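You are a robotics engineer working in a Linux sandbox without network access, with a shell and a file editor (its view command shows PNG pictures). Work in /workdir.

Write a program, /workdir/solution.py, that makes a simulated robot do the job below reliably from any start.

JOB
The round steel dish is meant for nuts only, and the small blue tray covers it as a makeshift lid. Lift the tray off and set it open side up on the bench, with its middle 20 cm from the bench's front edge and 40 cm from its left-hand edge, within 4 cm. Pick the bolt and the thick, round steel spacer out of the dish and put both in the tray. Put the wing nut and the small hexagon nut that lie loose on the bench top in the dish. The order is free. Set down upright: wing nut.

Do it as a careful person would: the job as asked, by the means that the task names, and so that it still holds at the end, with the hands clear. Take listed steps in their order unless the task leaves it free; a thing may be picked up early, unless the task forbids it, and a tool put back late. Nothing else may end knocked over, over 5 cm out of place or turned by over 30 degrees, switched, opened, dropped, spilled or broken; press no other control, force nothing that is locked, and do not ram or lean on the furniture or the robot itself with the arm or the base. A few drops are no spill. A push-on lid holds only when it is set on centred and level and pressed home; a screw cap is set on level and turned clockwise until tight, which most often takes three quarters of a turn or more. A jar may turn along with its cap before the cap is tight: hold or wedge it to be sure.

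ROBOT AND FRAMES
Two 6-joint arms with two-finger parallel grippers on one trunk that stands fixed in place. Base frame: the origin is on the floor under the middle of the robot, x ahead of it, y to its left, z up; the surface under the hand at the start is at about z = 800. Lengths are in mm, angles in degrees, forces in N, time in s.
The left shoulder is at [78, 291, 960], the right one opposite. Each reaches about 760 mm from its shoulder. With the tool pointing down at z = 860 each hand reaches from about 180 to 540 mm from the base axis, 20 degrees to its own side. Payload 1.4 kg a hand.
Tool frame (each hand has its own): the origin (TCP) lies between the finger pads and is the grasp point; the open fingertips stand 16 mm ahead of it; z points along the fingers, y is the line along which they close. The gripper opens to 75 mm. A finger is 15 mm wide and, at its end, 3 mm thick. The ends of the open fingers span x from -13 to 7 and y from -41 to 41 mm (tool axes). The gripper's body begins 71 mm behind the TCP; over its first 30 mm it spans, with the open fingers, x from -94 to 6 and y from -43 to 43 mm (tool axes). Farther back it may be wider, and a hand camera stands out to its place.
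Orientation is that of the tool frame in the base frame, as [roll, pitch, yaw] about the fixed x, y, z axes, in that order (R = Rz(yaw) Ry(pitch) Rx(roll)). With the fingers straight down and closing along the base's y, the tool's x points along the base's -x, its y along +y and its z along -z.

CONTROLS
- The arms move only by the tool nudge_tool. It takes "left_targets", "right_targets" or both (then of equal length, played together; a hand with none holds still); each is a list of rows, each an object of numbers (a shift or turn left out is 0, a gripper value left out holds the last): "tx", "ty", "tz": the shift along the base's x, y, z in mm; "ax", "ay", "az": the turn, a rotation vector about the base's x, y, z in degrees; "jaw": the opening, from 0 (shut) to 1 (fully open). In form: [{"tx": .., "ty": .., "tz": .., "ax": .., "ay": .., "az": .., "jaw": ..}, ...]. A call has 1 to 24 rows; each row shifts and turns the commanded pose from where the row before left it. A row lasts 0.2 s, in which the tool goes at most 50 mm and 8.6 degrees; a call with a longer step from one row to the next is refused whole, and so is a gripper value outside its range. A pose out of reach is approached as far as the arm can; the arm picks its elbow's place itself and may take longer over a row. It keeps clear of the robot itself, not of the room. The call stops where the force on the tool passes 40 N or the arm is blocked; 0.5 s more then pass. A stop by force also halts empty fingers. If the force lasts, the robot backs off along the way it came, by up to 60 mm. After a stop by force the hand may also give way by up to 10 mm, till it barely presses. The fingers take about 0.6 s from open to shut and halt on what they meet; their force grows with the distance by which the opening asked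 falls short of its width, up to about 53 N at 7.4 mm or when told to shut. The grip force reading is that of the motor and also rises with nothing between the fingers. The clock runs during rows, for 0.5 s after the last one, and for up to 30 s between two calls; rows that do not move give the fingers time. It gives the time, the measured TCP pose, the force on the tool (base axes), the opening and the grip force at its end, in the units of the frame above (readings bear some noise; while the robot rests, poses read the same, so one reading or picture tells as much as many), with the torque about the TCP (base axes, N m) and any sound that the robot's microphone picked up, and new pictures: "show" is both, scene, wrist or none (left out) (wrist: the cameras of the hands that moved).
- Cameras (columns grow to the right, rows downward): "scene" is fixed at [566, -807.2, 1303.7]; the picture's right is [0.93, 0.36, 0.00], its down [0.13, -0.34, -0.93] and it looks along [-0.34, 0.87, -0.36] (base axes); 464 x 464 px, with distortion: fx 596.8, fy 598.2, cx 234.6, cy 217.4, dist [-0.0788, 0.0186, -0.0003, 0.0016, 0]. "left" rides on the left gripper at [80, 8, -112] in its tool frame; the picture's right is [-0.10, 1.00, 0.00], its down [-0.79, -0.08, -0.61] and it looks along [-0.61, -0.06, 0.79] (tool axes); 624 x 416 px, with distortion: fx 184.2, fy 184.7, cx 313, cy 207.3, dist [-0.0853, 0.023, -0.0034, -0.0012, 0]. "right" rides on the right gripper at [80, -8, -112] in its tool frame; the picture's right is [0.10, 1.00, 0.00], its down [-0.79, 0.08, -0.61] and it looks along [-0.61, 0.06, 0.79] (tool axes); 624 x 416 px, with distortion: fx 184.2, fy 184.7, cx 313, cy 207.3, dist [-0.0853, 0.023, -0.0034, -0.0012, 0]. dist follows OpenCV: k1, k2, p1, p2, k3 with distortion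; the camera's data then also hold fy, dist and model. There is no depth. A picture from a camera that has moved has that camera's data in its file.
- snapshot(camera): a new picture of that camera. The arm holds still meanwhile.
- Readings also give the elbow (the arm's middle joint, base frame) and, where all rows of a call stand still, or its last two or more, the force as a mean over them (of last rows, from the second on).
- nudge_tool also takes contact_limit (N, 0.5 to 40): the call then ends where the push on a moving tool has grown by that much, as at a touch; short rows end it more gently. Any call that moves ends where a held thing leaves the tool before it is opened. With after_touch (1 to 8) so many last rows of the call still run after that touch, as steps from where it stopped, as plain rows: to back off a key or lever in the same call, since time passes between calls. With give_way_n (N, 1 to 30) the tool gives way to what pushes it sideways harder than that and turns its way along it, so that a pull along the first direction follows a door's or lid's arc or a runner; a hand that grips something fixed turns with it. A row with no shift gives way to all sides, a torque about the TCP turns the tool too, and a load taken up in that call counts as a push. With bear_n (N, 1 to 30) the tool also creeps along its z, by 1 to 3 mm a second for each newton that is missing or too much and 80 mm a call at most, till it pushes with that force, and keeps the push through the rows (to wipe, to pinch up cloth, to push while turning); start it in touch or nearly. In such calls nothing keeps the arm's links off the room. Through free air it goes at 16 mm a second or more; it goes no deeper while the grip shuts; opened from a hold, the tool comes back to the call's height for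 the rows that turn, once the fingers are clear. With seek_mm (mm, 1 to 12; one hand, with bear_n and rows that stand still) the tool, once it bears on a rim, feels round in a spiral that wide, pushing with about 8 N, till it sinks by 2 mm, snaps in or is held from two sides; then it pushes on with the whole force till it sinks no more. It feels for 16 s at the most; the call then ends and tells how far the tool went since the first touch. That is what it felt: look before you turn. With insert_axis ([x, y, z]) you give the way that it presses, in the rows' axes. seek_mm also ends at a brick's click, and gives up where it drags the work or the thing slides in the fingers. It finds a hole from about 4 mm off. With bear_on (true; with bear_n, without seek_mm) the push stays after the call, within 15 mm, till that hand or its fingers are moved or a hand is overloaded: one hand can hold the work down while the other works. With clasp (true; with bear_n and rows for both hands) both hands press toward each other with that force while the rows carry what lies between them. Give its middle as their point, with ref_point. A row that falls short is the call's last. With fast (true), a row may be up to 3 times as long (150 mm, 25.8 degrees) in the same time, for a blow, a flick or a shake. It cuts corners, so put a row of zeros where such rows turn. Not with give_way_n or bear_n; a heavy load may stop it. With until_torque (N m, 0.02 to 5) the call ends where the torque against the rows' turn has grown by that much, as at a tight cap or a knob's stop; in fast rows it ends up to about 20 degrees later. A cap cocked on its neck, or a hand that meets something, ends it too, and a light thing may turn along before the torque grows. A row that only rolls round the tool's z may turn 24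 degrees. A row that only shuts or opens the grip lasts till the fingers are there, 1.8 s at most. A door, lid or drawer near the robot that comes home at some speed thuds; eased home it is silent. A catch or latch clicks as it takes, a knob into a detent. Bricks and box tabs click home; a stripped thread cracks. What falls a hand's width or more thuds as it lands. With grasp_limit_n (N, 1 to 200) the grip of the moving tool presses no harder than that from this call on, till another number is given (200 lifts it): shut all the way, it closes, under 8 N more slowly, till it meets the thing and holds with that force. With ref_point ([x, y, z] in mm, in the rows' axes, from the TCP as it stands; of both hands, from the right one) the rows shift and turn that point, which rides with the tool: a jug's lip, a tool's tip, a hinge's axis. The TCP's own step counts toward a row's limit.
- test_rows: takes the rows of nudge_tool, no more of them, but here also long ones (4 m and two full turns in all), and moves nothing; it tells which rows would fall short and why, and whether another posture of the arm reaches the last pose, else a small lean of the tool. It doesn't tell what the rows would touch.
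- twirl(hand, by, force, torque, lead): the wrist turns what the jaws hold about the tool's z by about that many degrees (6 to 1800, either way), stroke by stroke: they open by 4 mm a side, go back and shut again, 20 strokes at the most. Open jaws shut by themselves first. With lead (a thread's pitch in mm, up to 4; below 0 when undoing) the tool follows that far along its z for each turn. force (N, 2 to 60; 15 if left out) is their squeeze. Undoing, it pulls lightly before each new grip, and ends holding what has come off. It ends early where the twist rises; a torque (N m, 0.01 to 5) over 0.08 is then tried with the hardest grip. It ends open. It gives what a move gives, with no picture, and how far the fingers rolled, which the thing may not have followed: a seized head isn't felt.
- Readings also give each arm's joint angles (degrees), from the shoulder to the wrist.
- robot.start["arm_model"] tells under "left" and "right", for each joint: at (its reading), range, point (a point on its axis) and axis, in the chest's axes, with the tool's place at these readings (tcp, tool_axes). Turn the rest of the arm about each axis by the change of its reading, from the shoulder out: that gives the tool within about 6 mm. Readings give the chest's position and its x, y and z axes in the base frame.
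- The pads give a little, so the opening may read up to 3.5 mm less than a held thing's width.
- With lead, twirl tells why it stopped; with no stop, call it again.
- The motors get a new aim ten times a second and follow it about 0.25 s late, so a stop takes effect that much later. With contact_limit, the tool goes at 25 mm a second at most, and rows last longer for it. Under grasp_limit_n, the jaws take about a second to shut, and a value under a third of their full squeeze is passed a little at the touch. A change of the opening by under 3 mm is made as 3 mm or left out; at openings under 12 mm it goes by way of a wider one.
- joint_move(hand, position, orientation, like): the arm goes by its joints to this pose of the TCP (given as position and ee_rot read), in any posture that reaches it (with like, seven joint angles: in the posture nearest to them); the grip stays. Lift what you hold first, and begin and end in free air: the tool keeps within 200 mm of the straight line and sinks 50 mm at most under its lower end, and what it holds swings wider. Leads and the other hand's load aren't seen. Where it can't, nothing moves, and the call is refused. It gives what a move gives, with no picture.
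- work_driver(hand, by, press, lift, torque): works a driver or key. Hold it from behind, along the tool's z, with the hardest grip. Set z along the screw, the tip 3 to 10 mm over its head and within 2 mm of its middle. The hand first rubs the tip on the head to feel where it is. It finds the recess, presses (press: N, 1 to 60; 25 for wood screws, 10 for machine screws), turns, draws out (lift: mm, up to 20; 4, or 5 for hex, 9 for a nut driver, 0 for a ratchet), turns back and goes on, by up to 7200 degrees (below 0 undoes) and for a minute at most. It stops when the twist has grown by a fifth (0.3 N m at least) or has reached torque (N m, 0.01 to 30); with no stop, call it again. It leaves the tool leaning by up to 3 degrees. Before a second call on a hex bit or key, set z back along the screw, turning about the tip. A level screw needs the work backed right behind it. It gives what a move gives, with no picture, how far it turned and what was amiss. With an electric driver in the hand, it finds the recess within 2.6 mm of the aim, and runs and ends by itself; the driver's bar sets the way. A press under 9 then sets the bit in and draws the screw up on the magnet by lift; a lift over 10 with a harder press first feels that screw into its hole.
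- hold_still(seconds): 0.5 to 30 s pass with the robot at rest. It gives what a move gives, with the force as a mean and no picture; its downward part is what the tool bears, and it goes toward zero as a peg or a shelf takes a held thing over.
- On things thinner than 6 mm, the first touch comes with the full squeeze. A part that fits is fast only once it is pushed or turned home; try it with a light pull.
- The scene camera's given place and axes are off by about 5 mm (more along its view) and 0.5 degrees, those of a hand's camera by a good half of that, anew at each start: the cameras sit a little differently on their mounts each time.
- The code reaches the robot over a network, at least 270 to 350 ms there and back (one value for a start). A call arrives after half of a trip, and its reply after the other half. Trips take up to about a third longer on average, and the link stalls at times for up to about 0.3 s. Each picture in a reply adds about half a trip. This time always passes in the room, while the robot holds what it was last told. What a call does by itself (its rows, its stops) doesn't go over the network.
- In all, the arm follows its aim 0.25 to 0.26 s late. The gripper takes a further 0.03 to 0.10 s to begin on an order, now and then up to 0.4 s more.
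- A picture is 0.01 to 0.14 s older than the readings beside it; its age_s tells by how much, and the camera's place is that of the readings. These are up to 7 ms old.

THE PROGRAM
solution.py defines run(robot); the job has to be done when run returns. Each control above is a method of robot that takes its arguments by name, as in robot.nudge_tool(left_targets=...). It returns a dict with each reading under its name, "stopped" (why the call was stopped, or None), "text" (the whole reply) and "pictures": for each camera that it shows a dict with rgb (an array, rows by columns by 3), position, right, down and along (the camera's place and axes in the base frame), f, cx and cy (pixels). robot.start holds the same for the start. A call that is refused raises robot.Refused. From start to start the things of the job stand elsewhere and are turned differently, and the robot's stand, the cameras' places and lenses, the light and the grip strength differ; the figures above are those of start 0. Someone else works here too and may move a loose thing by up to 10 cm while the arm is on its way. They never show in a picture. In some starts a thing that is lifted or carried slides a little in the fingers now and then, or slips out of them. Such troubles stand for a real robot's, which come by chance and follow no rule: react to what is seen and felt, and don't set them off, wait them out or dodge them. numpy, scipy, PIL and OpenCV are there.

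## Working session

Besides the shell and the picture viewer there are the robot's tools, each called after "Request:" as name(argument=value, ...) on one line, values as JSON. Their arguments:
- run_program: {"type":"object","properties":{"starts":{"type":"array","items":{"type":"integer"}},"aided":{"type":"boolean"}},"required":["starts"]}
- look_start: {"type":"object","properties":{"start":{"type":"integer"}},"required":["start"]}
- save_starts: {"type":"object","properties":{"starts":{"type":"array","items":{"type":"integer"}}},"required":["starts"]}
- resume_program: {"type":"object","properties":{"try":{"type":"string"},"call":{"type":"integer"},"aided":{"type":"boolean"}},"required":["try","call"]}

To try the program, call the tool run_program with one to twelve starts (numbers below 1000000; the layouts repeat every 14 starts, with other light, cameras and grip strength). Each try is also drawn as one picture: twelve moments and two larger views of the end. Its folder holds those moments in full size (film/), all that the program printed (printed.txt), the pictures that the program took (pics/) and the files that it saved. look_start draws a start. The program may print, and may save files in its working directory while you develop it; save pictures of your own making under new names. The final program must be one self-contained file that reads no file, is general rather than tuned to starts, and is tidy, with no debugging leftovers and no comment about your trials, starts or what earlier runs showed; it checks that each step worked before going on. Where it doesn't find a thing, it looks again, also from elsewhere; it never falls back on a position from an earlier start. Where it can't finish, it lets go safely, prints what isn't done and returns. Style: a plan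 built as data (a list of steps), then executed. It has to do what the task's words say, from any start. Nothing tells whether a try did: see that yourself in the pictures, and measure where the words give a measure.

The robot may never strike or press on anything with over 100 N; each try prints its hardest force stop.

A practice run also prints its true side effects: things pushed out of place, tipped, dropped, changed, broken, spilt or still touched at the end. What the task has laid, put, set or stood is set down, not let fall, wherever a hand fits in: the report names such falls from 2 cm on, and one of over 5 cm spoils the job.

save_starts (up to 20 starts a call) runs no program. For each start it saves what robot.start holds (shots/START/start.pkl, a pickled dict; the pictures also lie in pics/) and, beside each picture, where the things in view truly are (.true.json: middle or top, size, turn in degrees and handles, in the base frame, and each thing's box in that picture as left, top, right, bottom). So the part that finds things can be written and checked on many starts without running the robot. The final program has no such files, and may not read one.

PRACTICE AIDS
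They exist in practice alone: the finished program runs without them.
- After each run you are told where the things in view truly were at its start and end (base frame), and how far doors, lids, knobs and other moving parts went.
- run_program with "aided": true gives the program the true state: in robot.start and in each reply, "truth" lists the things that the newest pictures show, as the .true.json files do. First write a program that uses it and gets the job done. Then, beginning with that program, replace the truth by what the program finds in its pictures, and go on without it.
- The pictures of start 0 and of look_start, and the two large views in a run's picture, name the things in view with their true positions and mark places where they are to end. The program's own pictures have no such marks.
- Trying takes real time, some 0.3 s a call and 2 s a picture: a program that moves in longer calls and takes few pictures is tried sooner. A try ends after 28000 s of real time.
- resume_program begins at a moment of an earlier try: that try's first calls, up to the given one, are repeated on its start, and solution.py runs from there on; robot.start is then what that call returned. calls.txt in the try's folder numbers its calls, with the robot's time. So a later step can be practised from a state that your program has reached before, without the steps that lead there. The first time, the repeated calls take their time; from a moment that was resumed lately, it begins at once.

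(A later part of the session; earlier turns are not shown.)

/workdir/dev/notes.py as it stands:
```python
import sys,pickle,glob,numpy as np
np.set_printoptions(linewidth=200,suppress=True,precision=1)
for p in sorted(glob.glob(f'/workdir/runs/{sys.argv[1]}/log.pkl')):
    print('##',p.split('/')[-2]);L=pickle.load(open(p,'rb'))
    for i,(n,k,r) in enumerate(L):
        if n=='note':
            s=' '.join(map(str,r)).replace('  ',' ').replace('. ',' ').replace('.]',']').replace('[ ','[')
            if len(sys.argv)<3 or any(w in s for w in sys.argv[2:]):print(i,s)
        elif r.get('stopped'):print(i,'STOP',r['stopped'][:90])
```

Request:
run_program(starts=[80,81,82,83], aided=true)

```text
start 80: the program ran to its end; ended at 649 s after 266 calls; force stops 0; side effects: none; picture: runs/020_start80/film.png
truly, at the start (base frame, mm): fuse tray middle [456.0, 20.0, 850.0], turned -90.0 degrees; workbench top top [600.0, -40.0, 800.0], turned -90.0 degrees; bolt middle [456.0, 40.0, 823.0], turned -90.0 degrees; fuse tray top [456.0, 20.0, 845.0], turned -90.0 degrees; steel spacer middle [456.0, -10.0, 821.0], turned -90.0 degrees; wing nut middle [380.0, 177.0, 810.0], turned 180.0 degrees; nut dish top [456.0, 20.0, 814.0], turned -90.0 degrees; nut middle [472.0, 168.0, 804.0], turned -47.0 degrees; steel parts dish middle [456.0, 20.0, 821.0], turned -90.0 degrees; insulating tape middle [556.0, 190.0, 809.0], turned -90.0 degrees; flat screwdriver middle [621.0, 10.0, 815.0], turned -94.0 degrees
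truly, at the end (base frame, mm): fuse tray middle [457.0, 31.0, 847.0], turned -87.0 degrees; workbench top top [600.0, -40.0, 800.0], turned -90.0 degrees; bolt middle [451.0, 31.0, 820.0], turned -111.0 degrees; fuse tray top [456.0, 31.0, 842.0], turned -87.0 degrees; steel spacer middle [451.0, -2.0, 821.0], turned -59.0 degrees; wing nut middle [431.0, -216.0, 810.0], turned -134.0 degrees; nut dish top [477.0, 31.0, 814.0], turned -90.0 degrees; nut middle [472.0, 168.0, 804.0], turned -47.0 degrees; insulating tape middle [556.0, 190.0, 809.0], turned -90.0 degrees; sponge middle [650.0, -350.0, 816.0]; mains lead plug middle [683.0, -450.0, 825.0], turned -90.0 degrees; steel parts dish middle [477.0, 31.0, 821.0], turned -90.0 degrees
truly, parts that move: fan start button slides from 0 (shut) to 4 (open) mm: -0 at the start, -0 to -0 on the way, -0 at the end; fan stop button slides from 0 (shut) to 4 (open) mm: -0 at the start, -0 to -0 on the way, -0 at the end; bench socket knob turns from -45 (shut) to 45 (open) degrees: 45 at the start, 45 to 45 on the way, 45 at the end; heater dial turns from 0 (shut) to 270 (open) degrees: 0 at the start, 0 to 0 on the way, 0 at the end
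Moving the wing nut onto the bench: the fingers did not get it
Not done: the tray onto the bench; the bolt into the tray; the spacer into the tray; the hexagon nut into the dish; the wing nut into the dish

start 81: the program ran to its end; ended at 359 s after 141 calls; force stops 0; side effects: wing nut1 tipped; picture: runs/020_start81/film.png
truly, at the start (base frame, mm): fuse tray middle [476.0, 20.0, 850.0], turned -90.0 degrees; workbench top top [450.0, -40.0, 800.0], turned -90.0 degrees; bolt middle [476.0, 40.0, 823.0], turned -90.0 degrees; fuse tray top [476.0, 20.0, 845.0], turned -90.0 degrees; steel spacer middle [476.0, -10.0, 821.0], turned -90.0 degrees; wing nut middle [324.0, 199.0, 810.0], turned 86.0 degrees; nut dish top [476.0, 20.0, 814.0], turned -90.0 degrees; nut middle [404.0, 199.0, 804.0], turned -117.0 degrees; steel parts dish middle [476.0, 20.0, 821.0], turned -90.0 degrees; insulating tape middle [576.0, 190.0, 809.0], turned -90.0 degrees; sponge middle [500.0, -350.0, 816.0]; fourth spare breaker switch middle [653.0, 420.0, 1102.0], turned to -0.0 degrees (shut 0.0, open 76.0); spare breaker middle [668.0, 420.0, 1065.0], turned -90.0 degrees; flat screwdriver middle [641.0, 10.0, 815.0], turned -94.0 degrees; third spare breaker switch middle [653.0, 480.0, 1102.0], turned to -0.0 degrees (shut 0.0, open 76.0); spare breaker middle [668.0, 480.0, 1065.0], turned -90.0 degrees
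truly, at the end (base frame, mm): fuse tray middle [476.0, 20.0, 850.0], turned -90.0 degrees; workbench top top [450.0, -40.0, 800.0], turned -90.0 degrees; bolt middle [476.0, 40.0, 823.0], turned -90.0 degrees; fuse tray top [476.0, 20.0, 845.0], turned -90.0 degrees; steel spacer middle [476.0, -10.0, 821.0], turned -90.0 degrees; wing nut middle [319.0, 0.0, 806.0], turned 132.0 degrees; nut dish top [476.0, 20.0, 814.0], turned -90.0 degrees; nut middle [404.0, 199.0, 804.0], turned -117.0 degrees; sponge middle [500.0, -350.0, 816.0]; mains lead plug middle [533.0, -450.0, 825.0], turned -90.0 degrees; bench socket knob middle [570.0, -525.0, 832.0], turned to 45.0 degrees (shut -45.0, open 45.0); insulating tape middle [576.0, 190.0, 809.0], turned -90.0 degrees; fuse test button middle [698.0, -500.0, 876.0], slid to -0.0 (shut 0.0, open 4.0); heater dial middle [704.0, -340.0, 878.0], turned to 0.0 degrees (shut 0.0, open 270.0); mains lead connector middle [478.0, -756.0, 810.0], turned 0.0 degrees; fan stop button middle [698.0, -265.0, 876.0], slid to -0.0 (shut 0.0, open 4.0)
truly, parts that move: fourth spare breaker switch turns from 0 (shut) to 76 (open) degrees: -0 at the start, -0 to -0 on the way, -0 at the end; third spare breaker switch turns from 0 (shut) to 76 (open) degrees: -0 at the start, -0 to -0 on the way, -0 at the end; second spare breaker switch turns from 0 (shut) to 76 (open) degrees: -0 at the start, -0 to -0 on the way, -0 at the end; bench socket knob turns from -45 (shut) to 45 (open) degrees: 45 at the start, 45 to 45 on the way, 45 at the end; fuse test button slides from 0 (shut) to 4 (open) mm: -0 at the start, -0 to -0 on the way, -0 at the end; heater dial turns from 0 (shut) to 270 (open) degrees: 0 at the start, 0 to 0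 on the way, 0 at the end; fan start button slides from 0 (shut) to 4 (open) mm: -0 at the start, -0 to -0 on the way, -0 at the end; fan stop button slides from 0 (shut) to 4 (open) mm: -0 at the start, -0 to -0 on the way, -0 at the end
Moving the wing nut onto the bench: the fingers did not get it
Moving the wing nut onto the bench: the fingers did not get it
Moving the wing nut onto the bench: the fingers did not get it
Not done: the tray onto the bench; the bolt into the tray; the spacer into the tray; the hexagon nut into the dish; the wing nut into the dish

start 82: the program ran to its end; ended at 116 s after 53 calls; force stops 0; side effects: wing nut1 tipped; picture: runs/020_start82/film.png
truly, at the start (base frame, mm): fuse tray middle [512.0, 70.0, 850.0], turned -90.0 degrees; workbench top top [450.0, 10.0, 800.0], turned -90.0 degrees; fuse tray top [512.0, 70.0, 845.0], turned -90.0 degrees; steel spacer middle [512.0, 40.0, 821.0], turned -90.0 degrees; wing nut middle [418.0, 249.0, 810.0], turned 147.0 degrees; nut dish top [512.0, 70.0, 814.0], turned -90.0 degrees; nut middle [562.0, 178.0, 804.0], turned -114.0 degrees; steel parts dish middle [512.0, 70.0, 821.0], turned -90.0 degrees; insulating tape middle [612.0, 240.0, 809.0], turned -90.0 degrees; sponge middle [500.0, -300.0, 816.0]; flat screwdriver middle [677.0, 60.0, 815.0], turned -94.0 degrees
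truly, at the end (base frame, mm): fuse tray middle [512.0, 70.0, 850.0], turned -90.0 degrees; workbench top top [450.0, 10.0, 800.0], turned -90.0 degrees; fuse tray top [512.0, 70.0, 845.0], turned -90.0 degrees; steel spacer middle [512.0, 40.0, 821.0], turned -90.0 degrees; wing nut middle [433.0, 273.0, 805.0], turned 146.0 degrees; nut dish top [512.0, 70.0, 814.0], turned -90.0 degrees; nut middle [562.0, 178.0, 804.0], turned -114.0 degrees; mains lead plug middle [533.0, -400.0, 825.0], turned -90.0 degrees; sponge middle [500.0, -300.0, 816.0]; bench socket knob middle [570.0, -475.0, 832.0], turned to 45.0 degrees (shut -45.0, open 45.0); spare breaker middle [669.0, 470.0, 1065.0], turned -90.0 degrees; mains lead connector middle [478.0, -706.0, 810.0], turned 0.0 degrees; spare breaker middle [669.0, 530.0, 1065.0], turned -90.0 degrees; insulating tape middle [612.0, 240.0, 809.0], turned -90.0 degrees; spare breaker middle [669.0, 590.0, 1065.0], turned -90.0 degrees; fuse test button middle [698.0, -450.0, 876.0], slid to -0.0 (shut 0.0, open 4.0)
truly, parts that move: third spare breaker switch turns from 0 (shut) to 76 (open) degrees: -0 at the start, -0 to -0 on the way, -0 at the end; second spare breaker switch turns from 0 (shut) to 76 (open) degrees: -0 at the start, -0 to -0 on the way, -0 at the end; first spare breaker switch turns from 0 (shut) to 76 (open) degrees: -0 at the start, -0 to -0 on the way, -0 at the end; bench socket knob turns from -45 (shut) to 45 (open) degrees: 45 at the start, 45 to 45 on the way, 45 at the end; fuse test button slides from 0 (shut) to 4 (open) mm: -0 at the start, -0 to -0 on the way, -0 at the end; heater dial turns from 0 (shut) to 270 (open) degrees: 0 at the start, 0 to 0 on the way, 0 at the end; fan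 start button slides from 0 (shut) to 4 (open) mm: -0 at the start, -0 to -0 on the way, -0 at the end; top middle parts cabinet drawer slides from 0 (shut) to 125 (open) mm: 0 at the start, 0 to 0 on the way, 0 at the end
Stopped: it is not in the fingers
Not done: the tray onto the bench; the bolt into the tray; the spacer into the tray; the hexagon nut into the dish; the wing nut into the dish

start 83: the program ran to its end; ended at 903 s after 313 calls; force stops 0; side effects: wing nut1 tipped; picture: runs/020_start83/film.png
truly, at the start (base frame, mm): fuse tray middle [553.0, 70.0, 850.0], turned -90.0 degrees; workbench top top [550.0, 10.0, 800.0], turned -90.0 degrees; bolt middle [553.0, 90.0, 823.0], turned -90.0 degrees; fuse tray top [553.0, 70.0, 845.0], turned -90.0 degrees; wing nut middle [536.0, 170.0, 810.0], turned -163.0 degrees; nut middle [517.0, 212.0, 804.0], turned -57.0 degrees; steel parts dish middle [553.0, 70.0, 821.0], turned -90.0 degrees; insulating tape middle [653.0, 240.0, 809.0], turned -90.0 degrees; sponge middle [600.0, -300.0, 816.0]
truly, at the end (base frame, mm): fuse tray middle [553.0, 69.0, 850.0], turned -89.0 degrees; workbench top top [550.0, 10.0, 800.0], turned -90.0 degrees; bolt middle [553.0, 90.0, 823.0], turned -90.0 degrees; fuse tray top [553.0, 69.0, 845.0], turned -89.0 degrees; steel spacer middle [553.0, 40.0, 821.0], turned -90.0 degrees; wing nut middle [340.0, 11.0, 806.0], turned -133.0 degrees; nut dish top [553.0, 70.0, 814.0], turned -90.0 degrees; nut middle [517.0, 212.0, 804.0], turned -57.0 degrees; sponge middle [600.0, -300.0, 816.0]; mains lead plug middle [633.0, -400.0, 825.0], turned -90.0 degrees; bench socket knob middle [670.0, -475.0, 832.0], turned to 45.0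 degrees (shut -45.0, open 45.0); insulating tape middle [653.0, 240.0, 809.0], turned -90.0 degrees; mains lead connector middle [578.0, -706.0, 810.0], turned 0.0 degrees
truly, parts that move: bench socket knob turns from -45 (shut) to 45 (open) degrees: 45 at the start, 45 to 45 on the way, 45 at the end; fan start button slides from 0 (shut) to 4 (open) mm: -0 at the start, -0 to -0 on the way, -0 at the end; fan stop button slides from 0 (shut) to 4 (open) mm: -0 at the start, -0 to -0 on the way, -0 at the end; heater dial turns from 0 (shut) to 270 (open) degrees: 0 at the start, 0 to 0 on the way, 0 at the end; bottom left parts cabinet drawer slides from 0 (shut) to 125 (open) mm: 0 at the start, 0 to 0 on the way, 0 at the end; top left parts cabinet drawer slides from 0 (shut) to 125 (open) mm: 0 at the start, 0 to 0 on the way, 0 at the end; bottom middle parts cabinet drawer slides from 0 (shut) to 125 (open) mm: 0 at the start, 0 to 0 on the way, 0 at the end; top middle parts cabinet drawer slides from 0 (shut) to 125 (open) mm: 0 at the start, 0 to 0 on the way, 0 at the end
Moving the wing nut onto the bench: it does not stay where it is seen
Not done: the tray onto the bench; the bolt into the tray; the spacer into the tray; the hexagon nut into the dish; the wing nut into the dish
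```

```bash
cd /workdir/dev && python3 notes.py '020_*' 'pick wing' 'down wing' LANDED RESULT | cut -c1-140
```

```text
## 020_start80
53 down wing nut [118 -40  0] k0 [390 -201 800] gap 36.4 cost 24
68 LANDED wing nut [385.0, -197.0, 805.0] 114
77 pick wing nut right [117 -0  0] k3 [5.5 0 0 ] open 57 gap 36.4 cost 0
79 down wing nut [117 22  0] k2 [390 -121 800] gap 36.4 cost 14
96 pick wing nut right [117 -40 -7] k2 [5.5 0 0 ] FAIL the fingers did not get it open 57 gap 0.0 cost 43
117 pick wing nut right [-27 40  0] k2 [5.5 0 0 ] open 57 gap 36.2 cost 29
119 down wing nut [-57 -40  0] k0 [391 -120 800] gap 36.2 cost 35
134 pick wing nut right [33 -0 0] k0 [0 0 0.5] open 32 gap 11.6 cost 1
136 down wing nut [33 -0 0] k0 [431 -220 800] gap 11.6 cost 0
143 RESULT wing nut [432.0, -221.0, 810.0] 0
150 down wing nut [115 40  0] k0 [391 -120 800] gap 36.4 cost 20
162 LANDED wing nut [393.0, -126.0, 805.0] 114
178 pick wing nut right [116 -0  0] k3 [5.5 0 0 ] open 57 gap 36.2 cost 1
180 down wing nut [126 -22 -0] k2 [391 -120 800] gap 36.2 cost 17
204 pick wing nut right [-62 -40  0] k2 [5.5 0 0 ] open 57 gap 36.4 cost 29
206 down wing nut [-42 40 -0] k0 [391 -120 800] gap 36.4 cost 34
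224 pick wing nut right [47 -0 0] k0 [0 0 0.5] open 32 gap 11.6 cost 1
226 down wing nut [47 -0 0] k0 [431 -220 800] gap 11.6 cost 0
233 RESULT wing nut [430.0, -219.0, 810.0] 0
240 down wing nut [-83 -40  0] k0 [391 -80 800] gap 36.4 cost 18
282 LANDED wing nut [389.0, -85.0, 805.0] 114
291 pick wing nut right [99 10 0] k3 [5.5 0 0 ] open 57 gap 36.4 cost 8
293 down wing nut [119 -12  0] k2 [391 -118 800] gap 36.4 cost 14
311 pick wing nut right [117 40  0] k2 [5.5 0 0 ] open 57 gap 36.4 cost 30
313 down wing nut [137 -40 -0] k0 [391 -118 800] gap 36.4 cost 34
331 pick wing nut right [45 -0 0] k0 [0 0 0.5] open 32 gap 11.6 cost 1
333 down wing nut [45 -0 0] k0 [432 -218 800] gap 11.6 cost 0
341 RESULT wing nut [431.0, -216.0, 810.0] 0
## 020_start81
50 down wing nut [35 -40  0] k0 [280 80 800] gap 36.4 cost 16
62 LANDED wing nut [285.0, 84.0, 805.0] 114
71 pick wing nut left [36 -0 0] k3 [5.5 0 0 ] open 57 gap 36.4 cost 1
73 down wing nut [46 22 0] k2 [319 -1 800] gap 36.4 cost 5
88 pick wing nut left [-135  40  7] k2 [5.5 0 0 ] FAIL the fingers did not get it open 57 gap 0.0 cost 42
111 pick wing nut left [-152  30  14] k2 [5.5 0 0 ] FAIL the fingers did not get it open 57 gap 0.0 cost 69
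130 pick wing nut left [2 -0 0] k3 [5.5 0 0 ] open 57 gap 36.4 cost 1
132 down wing nut [42 22 0] k2 [319 -1 800] gap 36.4 cost 5
149 pick wing nut left [-137  40  7] k2 [5.5 0 0 ] FAIL the fingers did not get it open 57 gap 0.0 cost 56
167 pick wing nut left [21 -0 0] k2 [5.5 0 0 ] open 57 gap 36.4 cost 1
169 down wing nut [41 -0 0] k2 [319 -1 800] gap 36.4 cost 404
176 RESULT wing nut [319.0, 0.0, 806.0] 90
## 020_start82
## 020_start83
50 down wing nut [-143 -40  0] k0 [340 -32 800] gap 36.4 cost 10
62 LANDED wing nut [338.0, -30.0, 805.0] 114
78 pick wing nut left [36 -0 0] k3 [5.5 0 0 ] open 57 gap 36.3 cost 1
80 down wing nut [46 -22  0] k2 [340  9 800] gap 36.3 cost 3
163 pick wing nut left [-134 -40  0] k2 [5.5 0 0 ] open 57 gap 36.4 cost 29
165 down wing nut [-124  40  0] k0 [340 11 800] gap 36.4 cost 22
183 pick wing nut right [-33 -0  0] k0 [0 0 0.5] open 32 gap 11.3 cost 1
185 down wing nut [-33 -0  0] k0 [378 -169 800] gap 11.3 cost 0
192 RESULT wing nut [377.0, -168.0, 810.0] 0
200 down wing nut [138 -40 -0] k0 [340 11 800] gap 36.4 cost 11
272 LANDED wing nut [336.0, 11.0, 805.0] 114
281 pick wing nut right [135 -0  0] k3 [5.5 0 0 ] open 57 gap 36.4 cost 1
283 down wing nut [135 22  0] k2 [340 12 800] gap 36.4 cost 2
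308 pick wing nut right [-5 10 0] k1 [-8  0  0.5] FAIL it does not stay where it is seen open 32 gap 32.3 cost 14
373 pick wing nut right [135 -0  0] k3 [5.5 0 0 ] open 57 gap 36.4 cost 1
375 down wing nut [135 22  0] k2 [341 12 800] gap 36.4 cost 2
390 pick wing nut right [135 -0  0] k3 [5.5 0 0 ] open 57 gap 36.4 cost 0
392 down wing nut [135 22  0] k2 [341 12 800] gap 36.4 cost 3
411 pick wing nut right [136 -0  0] k3 [5.5 0 0 ] open 57 gap 36.4 cost 0
413 down wing nut [136 22  0] k2 [341 12 800] gap 36.4 cost 2
428 pick wing nut right [136 -0  0] k3 [5.5 0 0 ] open 57 gap 36.4 cost 0
430 down wing nut [136 22  0] k2 [341 12 800] gap 36.4 cost 2
437 RESULT wing nut [340.0, 11.0, 806.0] 90
```

```bash
cd /workdir && ls && wc -l src/*.py && mkdir -p old/src_v4 && cp src/*.py old/src_v4/ && cat src/a_geometry.py src/b_view.py
```

```text
__pycache__
dev
old
pics
runs
shots
solution.py
src
start0
tools_list.py
view
  171 src/a_geometry.py
  133 src/b_view.py
  232 src/c_things.py
  124 src/d_search.py
  253 src/e_calib.py
  112 src/f_motion.py
  164 src/g_plan.py
  364 src/h_job.py
 1553 total
import contextlib
import functools
import itertools
from dataclasses import dataclass, replace

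import cv2
import numpy as np
from scipy import ndimage
from scipy.optimize import least_squares
from scipy.spatial import ConvexHull, KDTree
from scipy.spatial.transform import Rotation

HANDS = ("left", "right")
SIDE = {"left": 1.0, "right": -1.0}
BENCH_Z = 800.0
UP = np.array([0.0, 0.0, 1.0])
FULL_GAP = 75.0
TIP = 16.0  # the fingertips stand this far ahead of the TCP
STAND = (168.0, 872.0)  # how far ahead and how high the robot's own stand reaches
CAMERA = np.array([80.0, 0.0, -112.0])  # about where a hand's camera sits in the tool frame


class Trouble(Exception):
    """A step did not work out."""


# ---------------------------------------------------------------- geometry


def unit(v):
    return v / np.linalg.norm(v, axis=-1, keepdims=True)


def turn(vector):
    """Rotation matrices of rotation vectors given in degrees."""
    return Rotation.from_rotvec(vector, degrees=True).as_matrix()


def turn_vector(matrix):
    return Rotation.from_matrix(matrix).as_rotvec(degrees=True)


def spin(yaw):
    return turn(np.multiply.outer(yaw, UP))


def apply(matrices, vectors):
    return np.einsum("...ij,...j->...i", matrices, vectors)


def attitude(yaw, lean=0.0, roll=0.0):
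    """Fingers down and camera facing yaw; lean swings the fingertips ahead, roll to the left."""
    angles = np.stack(np.broadcast_arrays(yaw, np.negative(lean), roll), -1)
    return Rotation.from_euler("ZYX", angles, degrees=True).as_matrix() @ np.diag([-1.0, 1.0, -1.0])


def bearing(vector):
    return np.degrees(np.arctan2(vector[..., 1], vector[..., 0]))


def wrap(angle, period=360.0):
    return (angle + period / 2) % period - period / 2


def grid(*axes):
    """All combinations of the values, one to a row."""
    return np.stack(np.meshgrid(*axes, indexing="ij"), -1).reshape(-1, len(axes)).astype(float)


def steps(half_width, step):
    return np.arange(-int(half_width / step), int(half_width / step) + 1) * step


# ---------------------------------------------------------------- kinematics


class Chain:
    """One arm's kinematics, as the motors read them and as they truly are."""

    # The errors of the readings, with their expected values and spreads.
    OFFSETS, SHIFT, MOUNT, SAG = slice(0, 6), slice(6, 9), slice(9, 12), slice(12, 15)
    EXPECTED = np.array([0, -0.3, 0, 0, 0, 0, 0, 0, 2, 0, 0, 0, 0.3, 0.2, 1.3])
    SPREAD = np.array([0.5, 0.4, 0.4, 3.5, 2.5, 3, 5, 5, 5, 0.3, 0.3, 0.3, 0.15, 0.2, 0.7])
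    MARGIN = np.array([[5, 5, 36, 5, 25, 8], [5, 5, 12, 3, 25, 8]])  # kept from the joints' ends

    def __init__(self, start, hand):
        model, chest = start["arm_model"][hand], np.array(start["chest position"])
        self.hand = hand
        moving = [i for i, axis in enumerate(model["axis"]) if any(axis)]
        self.at, self.axes, self.points, ranges = (
            np.array(model[key])[moving] for key in ("at", "axis", "point", "range"))
        self.axes, self.points = unit(self.axes), self.points + chest
        self.low, self.high = ranges[:, 0] + self.MARGIN[0], ranges[:, 1] - self.MARGIN[1]
        self.tcp = model["tcp"] + chest
        self.tool = turn(turn_vector(np.transpose(model["tool_axes"])))
        self.errors = self.EXPECTED
        self.mount_shift = np.zeros(3)

    def about(self, joint, degrees):
        """Rotation matrices about a joint's axis."""
        cross, angle = np.cross(np.eye(3), self.axes[joint]), np.radians(degrees)[..., None, None]
        return np.eye(3) + np.sin(angle) * cross + (1 - np.cos(angle)) * (cross @ cross)

    def angle(self, joint, a, b):
        """The turn about a joint's axis that takes direction a to b."""
        axis = self.axes[joint]
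        return np.degrees(np.arctan2(np.cross(a, b) @ axis, (a * b).sum(-1) - (a @ axis) * (b @ axis)))

    def forward(self, q):
        """The tool's axes and place, and each joint's axis and place, by the motors."""
        axes, points = [], []
        rot, shift = np.broadcast_to(np.eye(3), q.shape[:-1] + (3, 3)), 0.0
        for k in range(6):
            axes.append(rot @ self.axes[k])
            points.append(rot @ self.points[k] + shift)
            rot = rot @ self.about(k, q[..., k] - self.at[k])
            shift = points[-1] - rot @ self.points[k]
        return rot @ self.tool, rot @ self.tcp + shift, np.stack(axes, -2), np.stack(points, -2)

    def backward(self, rot, tcp):
        """The joint angles of tool poses, elbow up. Joints 1 to 3 are parallel; 4 and 5 cross."""
        base, shoulder, elbow, wrist, hand = *self.points[:4], self.points[5]
        crossing = hand + self.axes[5] * ((self.points[4] - hand) @ self.axes[5])
        moved = rot @ self.tool.T
        target = tcp + moved @ (crossing - self.tcp) - base
        swing = self.angle(0, crossing - base, target)
        undo = self.about(0, -swing)
        moved, target = undo @ moved, base + apply(undo, target)
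        pitch = self.angle(1, np.cross(self.axes[1], self.axes[5]), np.cross(self.axes[1], moved @ self.axes[5]))
        moved = self.about(1, -pitch) @ moved
        tilt = self.angle(4, self.axes[5], moved @ self.axes[5])
        roll = self.angle(5, self.axes[4], self.about(4, -tilt) @ moved @ self.axes[4])
        span = target - self.about(1, pitch) @ (crossing - wrist) - shoulder
        upper, fore = elbow - shoulder, wrist - elbow
        cosine = ((span ** 2).sum(-1) - upper @ upper - fore @ fore) / (2 * np.linalg.norm(upper) * np.linalg.norm(fore))
        bend = np.degrees(np.arccos(cosine.clip(-1, 1))) - self.angle(1, upper, fore)
        lift = self.angle(1, upper + self.about(1, bend) @ fore, span)
        return wrap(self.at + np.stack([swing, lift, bend, pitch - lift - bend, tilt, roll], -1))

    def bias(self, q, errors):
        """How far the joints are off their readings, by offsets and sag."""
        _, tcp, axes, points = self.forward(q)
        weight_at = 0.8 * points[..., 5, :] + 0.2 * tcp
        levers = np.cross(axes, weight_at[..., None, :] - points)[..., 2] / 300
        return errors[self.OFFSETS] - np.r_[0, errors[self.SAG], 0, 0] * levers

    def shift(self, errors):
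        """The shift that leaves the TCP's reading nearly right with the arm straight ahead."""
        ahead = self.at * [0, 1, 1, 1, 1, 0]
        plain, bent = self.forward(np.array([ahead, ahead + errors[self.OFFSETS]]))[1]
        return errors[self.SHIFT] + plain - bent

    def true(self, q, errors=None):
        """The tool's true axes and place at these joint readings."""
        errors = self.errors if errors is None else errors
        rot, tcp = self.forward(q + self.bias(q, errors))[:2]
        return rot, tcp + self.shift(errors)

    def inverse(self, rot, tcp):
        """Joint readings for true tool poses, and by how many degrees they stay inside the margins."""
        q = self.backward(rot, tcp - self.shift(self.errors))
        q = q - self.bias(q - self.errors[self.OFFSETS], self.errors)
        both = np.array([q, self.backward(rot, tcp)])
        return q, np.minimum(both - self.low, self.high - both).min((0, -1))

    def joints(self, reply):
        """The joint angles that go with a reply's pose reading."""
        rot = Rotation.from_euler("xyz", reply[self.hand + "_ee_rot"], degrees=True).as_matrix()
        return self.backward(rot, np.array(reply[self.hand + "_position"]))


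# ---------------------------------------------------------------- pictures

# A finger's outline in the tool frame: z, x of its slanted front edge, and its thickness.
FINGER = np.array([[16, -6, 2.6], [8, -13, 3.8], [0, -17.5, 5], [-10, -23.5, 6.7],
                   [-28, -35, 13.6], [-50, -60, 23], [-71, -90, 23]], float)
FINGER_BACK = 6.5


def finger_points(gap, side):
    """The corners of one finger's cross sections."""
    return np.array([[x, side * (gap / 2 + y), z] for z, front, thickness in FINGER
                     for x, y in ((front, 0), (FINGER_BACK, 0), (FINGER_BACK, thickness))])


def sample(image, pixels):
    """The image's values at these places, interpolated."""
    count = pixels.size // 2
    padded = np.zeros((count // 1024 + 1, 1024, 2), np.float32)
    padded.reshape(-1, 2)[:count] = pixels.reshape(-1, 2)
    values = cv2.remap(image, padded, None, cv2.INTER_LINEAR)
    return values.reshape((-1,) + image.shape[2:])[:count].reshape(pixels.shape[:-1] + image.shape[2:])


def steepest(image, pixels, normals, reach):
    """Where the image falls most steeply along each normal, and how steeply."""
    along = steps(reach + 0.5, 0.25)
    profile = sample(image, pixels[:, None] + along[:, None] * normals[:, None])
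    fall = profile[:, :-4] - profile[:, 4:]
    fall = ndimage.gaussian_filter1d(fall, 1.5, axis=1)
    best, rows = fall.argmax(1).clip(1, fall.shape[1] - 2), np.arange(len(fall))
    before, peak, after = (fall[rows, best + k] for k in (-1, 0, 1))
    offset = along[best + 2] + 0.125 * (before - after) / np.minimum(before - 2 * peak + after, -1e-6)
    is_peak = (peak >= before) & (peak >= after)
    return pixels + (offset * is_peak)[:, None] * normals, peak * is_peak


class View:
    """A hand camera's picture, with the best estimate of where it was taken."""

    def __init__(self, reply, chain):
        picture = reply["pictures"][chain.hand]
        self.chain, self.q = chain, chain.joints(reply)
        self.gap = reply[chain.hand + "_finger_gap"]
        self.rgb = np.ascontiguousarray(picture["rgb"], np.uint8)
        self.white = float(np.percentile(self.rgb.mean(2), 90))
        self.focal = np.array([picture["f"], picture["fy"]])
        self.centre = np.array([picture["cx"], picture["cy"]])
        self.dist = np.array(picture["dist"], float)
        self.rot = turn(turn_vector(np.transpose([picture[key] for key in ("right", "down", "along")])))
        self.place = np.array(picture["position"], float)
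        tool, tcp = chain.forward(self.q)[:2]
        self.mount_rot, self.mount_place = tool.T @ self.rot, tool.T @ (self.place - tcp)
        self.slack = np.zeros(6)  # this picture's own small turn and shift
        self.free = self.unhidden()

    def unlikeness(self, other):
        return np.linalg.norm(self.place - other.place) + 4 * np.linalg.norm(turn_vector(self.rot @ other.rot.T))

    def coarseness(self, points):
        """How poorly the points show: their distance, and more where the look is flat or far off the middle."""
        sight = unit(points - self.place)
        squareness = -sight[..., 2] * np.sqrt((sight @ self.rot[:, 2]).clip(0))
        return np.linalg.norm(points - self.place, axis=-1) / squareness.clip(0.01)

    def image_of(self, local):
        """The pixels of points given in the camera's axes."""
        k1, k2, p1, p2, k3 = self.dist
        depth = np.maximum(local[..., 2], 0.3 * np.linalg.norm(local, axis=-1))
        x, y = local[..., 0] / depth, local[..., 1] / depth
        r2 = x * x + y * y
        gain = 1 + r2 * (k1 + r2 * (k2 + r2 * k3))
        return self.centre + self.focal * np.stack([x * gain + 2 * p1 * x * y + p2 * (r2 + 2 * x * x),
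                                                    y * gain + 2 * p2 * x * y + p1 * (r2 + 2 * y * y)], -1)

    def pixels(self, points):
        return self.image_of((points - self.place) @ self.rot)

    def tool_pixels(self, points, shift=None):
        shift = self.chain.mount_shift if shift is None else shift
        return self.image_of((points - self.mount_place - shift) @ self.mount_rot)

    def rays(self, pixels):
        """Unit rays through the pixels, in the camera's axes."""
        flat = cv2.undistortPointsIter(((pixels - self.centre) / self.focal)[:, None], np.eye(3), self.dist,
                                       None, None, (cv2.TERM_CRITERIA_COUNT, 30, 0))[:, 0]
        return unit(np.c_[flat, np.ones(len(flat))])

    def unhidden(self, margin=4):
        """1 where the hand's own gripper does not hide the scene."""
        hidden = np.zeros(self.rgb.shape[:2], np.uint8)
        parts = [finger_points(self.gap, side)[k:k + 6] for side in (-1, 1) for k in range(0, 18, 3)]
        parts += [grid([-94, FINGER_BACK], [-52, 52], [-68, -101]), grid([-80, -10], [-36, 36], [-101, -150])]
        for part in parts:
            cv2.fillConvexPoly(hidden, cv2.convexHull(self.tool_pixels(part).round().astype(np.int32)), 1)
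        hidden[[0, -1]] = hidden[:, [0, -1]] = 1
        return (cv2.distanceTransform(1 - hidden, cv2.DIST_L2, 3) > margin).astype(np.uint8)

    def covered(self, points):
        """1 where a convex thing with these corners shows."""
        return cv2.fillConvexPoly(np.zeros_like(self.free), cv2.convexHull(self.pixels(points).round().astype(np.int32)), 1)

    def sees(self, pixels):
        return sample(self.free, pixels) > 0

    def tinted(self, tint=(0.33, 0.34, 0.33)):
        """A mix of red, green and blue; by default the brightness."""
        return cv2.GaussianBlur(self.rgb @ np.float32(tint), (0, 0), 0.7)

    def across(self, points, outward, tangent):
        """Pixels of points on an edge, and the edge's outward normals in the picture."""
        pixels = self.pixels(points)
        normals = unit(self.pixels(points + 0.5 * tangent) - pixels + 1e-9)[..., ::-1] * [1, -1]
        flip = ((self.pixels(points + 0.5 * outward) - pixels) * normals).sum(-1, keepdims=True) < 0
        return pixels, np.where(flip, -normals, normals)


def overhead(views, images, xs, ys, z):
    """The images laid onto the level plane at z, with NaN where a view shows nothing."""
    points = grid(xs, ys, [z])
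    layers = []
    for view, image in zip(views, images):
        pixels = view.pixels(points)
        layers.append(np.where(view.sees(pixels), sample(image, pixels), np.nan).reshape(len(xs), len(ys)))
    return np.array(layers)


def middle_layer(layers):
    """The median over the layers that show a place."""
    count = np.isfinite(layers).sum(0)[None]
    ordered = np.sort(layers, 0)
    return (np.take_along_axis(ordered, (count - 1) // 2, 0) + np.take_along_axis(ordered, count // 2, 0))[0] / 2
```

```bash
cd /workdir && cat src/c_things.py
```

```text
# ---------------------------------------------------------------- the things

LEANS = (0, 5, 10, 15, 20, 25, 30, 35)


def ring(radius, z, sides=20):
    return spin(np.arange(sides) * 360 / sides + 180 / sides)[..., 0] * radius + z * UP


def oblong(length, width, corner, z):
    """A rectangle with rounded corners."""
    arc = ring(corner, z, 16)
    return arc + np.sign(arc) * [length / 2 - corner, width / 2 - corner, 0]


def along(corners, spacing):
    """Evenly spread points on a closed polygon, and its direction at each."""
    ways = np.roll(corners, -1, 0) - corners
    ends = np.cumsum(np.linalg.norm(ways, axis=1))
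    lengths = np.arange(spacing / 2, ends[-1], spacing)
    sides = np.searchsorted(ends, lengths)
    tangents = unit(ways)[sides]
    return corners[sides] + ways[sides] - tangents * (ends[sides] - lengths)[:, None], tangents


def disc(radius, step):
    points = grid(steps(radius, step), steps(radius, step), [0])
    return points[np.linalg.norm(points, axis=1) <= radius]


def foot(points):
    """The middle of the points as seen from above, at the height of the lowest."""
    return np.r_[(points.min(0) + points.max(0))[:2] / 2, points[:, 2].min()]


@dataclass(eq=False)
class Shape:
    """Short pieces of a thing's edges, with the normals of the two faces beside each."""

    points: np.ndarray
    pieces: np.ndarray
    faces: np.ndarray
    other_faces: np.ndarray

    @classmethod
    def of(cls, lumps, openings=(), spacing=1.3):
        """The edges of convex lumps and of level openings in their tops and undersides."""
        hulls, rows = [ConvexHull(lump) for lump in lumps], []
        for hull in hulls:
            normals = hull.equations[:, :3]
            for face, k in itertools.product(range(len(normals)), range(3)):
                other = hull.neighbors[face, k]
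                if face < other and normals[face] @ normals[other] < 0.9999:
                    a, b = hull.points[np.delete(hull.simplices[face], k)]
                    count = max(1, round(np.linalg.norm(b - a) / spacing))
                    points = a + np.outer(np.arange(0.5, count) / count, b - a)
                    for lump in hulls:
                        points = points[(points @ lump.equations[:, :3].T + lump.equations[:, 3]).max(1) > -0.01]
                    rows += [(point, (b - a) / count, normals[face], normals[other]) for point in points]
        for opening in openings:
            rows += [(point, spacing * tangent, UP if point[2] else -UP, np.zeros(3))
                     for point, tangent in zip(*along(opening, spacing))]
        return cls(*np.moveaxis(rows, 1, 0))

    def turned(self, rot):
        """The shape turned and set on its foot."""
        points = self.points @ rot.T
        return Shape(points - foot(points), self.pieces @ rot.T, self.faces @ rot.T, self.other_faces @ rot.T)

    def height(self):
        return self.points[:, 2].max()

    def shown(self, eye):
        """Which points lie on the outline, and which on any edge that shows, seen from these places."""
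        sight = eye[..., None, :] - self.points
        one, other = (sight * self.faces).sum(-1) > 0, (sight * self.other_faces).sum(-1) > 0
        is_sharp = (self.faces * self.other_faces).sum(1) < 0.8
        return (one != other) & self.other_faces.any(1), (one != other) | (one & is_sharp)


@dataclass(frozen=True)
class Grip:
    """A way to take a thing, in the thing's own frame."""

    at: tuple  # between the fingertips' lowest corners
    width: float
    headings: tuple  # of the hand
    cost: float = 0.0


@dataclass(eq=False)
class Kind:
    """What a thing is like, in one way of lying."""

    shape: Shape
    period: float  # a turn that leaves it looking the same
    par: float  # the score of a good fit
    grips: list = ()
    leans: tuple = LEANS  # of the hand that takes it
    rolls: tuple = (0, -7, 7, -14, 14)
    levels: tuple = (0,)  # how high above the bench its foot may be, outside a container
    walls: np.ndarray = None  # of a container
    floor: np.ndarray = None  # the edge of its floor
    spots: np.ndarray = None  # where things may lie in it
    tint: tuple = None  # the mix of red, green and blue in which it stands out
    better: "Kind" = None  # of a tipped thing: how it lies once it is turned back
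    twist: float = 0.0  # how it got from there: by this turn about its axis
    tilt: float = 0.0  # and then by this turn about y
    rightings: tuple = ()  # turns back about y that are enough to get it there

    @property
    def is_tipped(self):
        return self.better is not None

    @property
    def blur(self):
        return 0.5 if self.walls is None else 1.8

    def size(self):
        return np.ptp(self.shape.points, axis=0).max()

    def fits(self, gap):
        """Whether fingers that read this opening may be holding the thing."""
        return any(grip.width - 5 < gap < grip.width + 4 for grip in self.grips)

    def tipped(self, twist, tilt, **changes):
        """The same thing tipped. Unless others are given, it keeps the grips that close along y."""
        rot = turn([0, tilt, 0]) @ spin(twist)

        def moved(points):
            return None if points is None else points @ rot.T - foot(self.shape.points @ rot.T)

        grips = [replace(grip, at=tuple(moved(grip.at)), headings=(0, 180)) for grip in self.grips if twist in grip.headings]
        kind = replace(self, shape=self.shape.turned(rot), period=360, grips=grips, leans=steps(40, 10),
                       walls=moved(self.walls), floor=moved(self.floor), better=self, twist=twist, tilt=tilt)
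        return replace(kind, **changes)


@dataclass(eq=False)
class Thing:
    """A thing where it was seen: the middle of its foot and its turn."""

    kind: Kind
    place: np.ndarray
    yaw: float
    score: float = 0.0

    def world(self, points):
        return self.place + np.asarray(points) @ spin(self.yaw).T

    def local(self, points):
        return (points - self.place) @ spin(self.yaw)

    @property
    def floor_z(self):
        return self.place[2] + self.kind.floor[:, 2].min()

    def covers(self, points, margin=0.0):
        """Which points lie within this container's floor, widened by the margin, as seen from above."""
        sides = ConvexHull(self.kind.floor[:, :2]).equations
        return (self.local(points)[..., :2] @ sides[:, :2].T + sides[:, 2]).max(-1) < margin

    def holds(self, thing):
        return abs(thing.place[2] - self.floor_z) < 1 and self.covers(thing.place)

    def overlaps(self, other):
        """Whether the middle of either part lies on the other one."""
        return any(np.linalg.norm((a.solid() - b.place)[:, :2], axis=1).min() < 6.5 for a, b in ((self, other), (other, self)))

    def rim(self):
        points = self.kind.shape.points
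        return self.world(points[points[:, 2] > self.kind.shape.height - 0.5])

    def footprint(self):
        """Points that surely lie under the thing's low parts."""
        points = self.kind.shape.points
        return self.world(0.7 * points[points[:, 2] < 10])

    def solid(self):
        return self.world(self.kind.shape.points if self.kind.walls is None else self.kind.walls)


def wing(side):
    outline = np.array([[4, 2.3], [11, 7], [17.2, 13.4], [18.2, 16.6], [17.5, 18.8], [13.7, 18.3], [4, 9]])
    return np.array([[side * x, y, z] for x, z in outline for y in (-1.3, 1.3)])


DISH = Kind(
    Shape.of([np.r_[ring(53, 0, 60), ring(75, 42, 60)]], [ring(62, 14, 60)], 5), period=0, par=0.55,
    walls=np.concatenate([ring(r, min(42, 14 + (r - 60) * 2.4), 240) for r in np.arange(60, 76, 1.5)]),
    floor=ring(62, 14), spots=disc(33, 8), tint=(-0.5, -0.5, 0))
TRAY = Kind(
    Shape.of([np.r_[oblong(125, 65, 5, 0), oblong(130, 70, 7, 16)]], [oblong(124, 64, 4, 16)], 4), period=180, par=0.55,
    grips=[Grip((x, y, 6), 3, (0, 180), abs(x) / 4) for x in steps(40, 20) for y in (-33.5, 33.5)]
    + [Grip((x, 0, 6), 3, (90, 270), 8) for x in (-63.5, 63.5)], rolls=(0,), levels=(0, 42),
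    walls=np.concatenate([along(oblong(130 - d, 70 - d, 6, 16), 1.5)[0] for d in (0, 4, 8, 11)]),
    floor=oblong(120, 60, 4, 3.5), spots=grid(steps(42, 6), steps(6, 6), [0]), tint=(-1, 0, 1))
BOLT = Kind(
    Shape.of([np.r_[ring(4, -28), ring(4, 22)], np.r_[ring(9.7, 22, 6), ring(9.7, 28, 6)]], (), 2).turned(turn([0, 90, 0])),
    period=360, par=0.5,
    grips=[Grip((x, 0, 1.5), 10, (0, 180), abs(x - 3) / 2) for x in (3, -5, 10, -13, -22)] + [Grip((25, 0, 3), 18, (0, 180), 15)])
SPACER = Kind(
    Shape.of([np.r_[ring(11, 0), ring(11, 15)]], [ring(5.5, 0), ring(5.5, 15)]), period=0, par=0.7,
    grips=[Grip((0, 0, 2), 22, tuple(range(0, 360, 15)))])
HEX_NUT = Kind(
    Shape.of([np.r_[ring(9.8, 0, 6), ring(9.8, 7.5, 6)]], [ring(4.2, 0), ring(4.2, 7.5)]).turned(spin(30)), period=60, par=0.62,
    grips=[Grip((0, 0, 0.5), 16, tuple(range(0, 360, 60)))])
WING_NUT = Kind(
    Shape.of([np.r_[ring(7.6, 0), ring(6.2, 9.5)], wing(1), wing(-1)], [ring(3.6, 0), ring(3.6, 9.5)]), period=180, par=0.63,
    grips=[Grip((0, 0, 0.5), 12, (0, 180)), Grip((0, 0, 0.5), 14, (-15, 15, 165, 195), 12), Grip((0, 0, 0.5), 37, (90, 270), 30)])
FLAT_WING_NUT = WING_NUT.tipped(90, 90, rightings=(80, 70), grips=[
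    Grip((5.5, 0, 0), 37, (0, 180)), Grip((-2, 0, 0.5), 11, (90, 270), 60)])

# Each thing's ways of lying, the proper one first.
CONTAINERS = {
    "dish": [DISH],
    "tray": [TRAY] + [TRAY.tipped(twist, tilt, par=0.62, rightings=(tilt, tilt - 10), levels=(0, 14, 28))
                      for twist, tilt in ((0, 12), (0, 24), (90, 35))],
}
PARTS = {
    "bolt": [BOLT] + [BOLT.tipped(0, tilt, par=0.62, rightings=(tilt, 0), grips=BOLT.grips) for tilt in (-22, 22)],
    "spacer": [SPACER, SPACER.tipped(0, 90, period=180, par=0.6, rightings=(70, 55, -55, -70), grips=[
        Grip((0, 0, 3), 22, (0, 180)), Grip((0, 0, 3), 15, (90, 270))])],
    "hexagon nut": [HEX_NUT, HEX_NUT.tipped(90, 90, period=180, rightings=(65, 50, -50, -65), grips=[
        Grip((0, 0, 1), 18, (0, 180)), Grip((0, 0, 1), 8, (90, 270))])],
    "wing nut": [WING_NUT, WING_NUT.tipped(0, 50, rightings=(50, 40, 30), grips=[Grip((-8, 0, 0.5), 12, (0, 180))]),
                 FLAT_WING_NUT, FLAT_WING_NUT.tipped(0, 22, rightings=(22,), grips=FLAT_WING_NUT.grips)],
}
KINDS = {**CONTAINERS, **PARTS}
```

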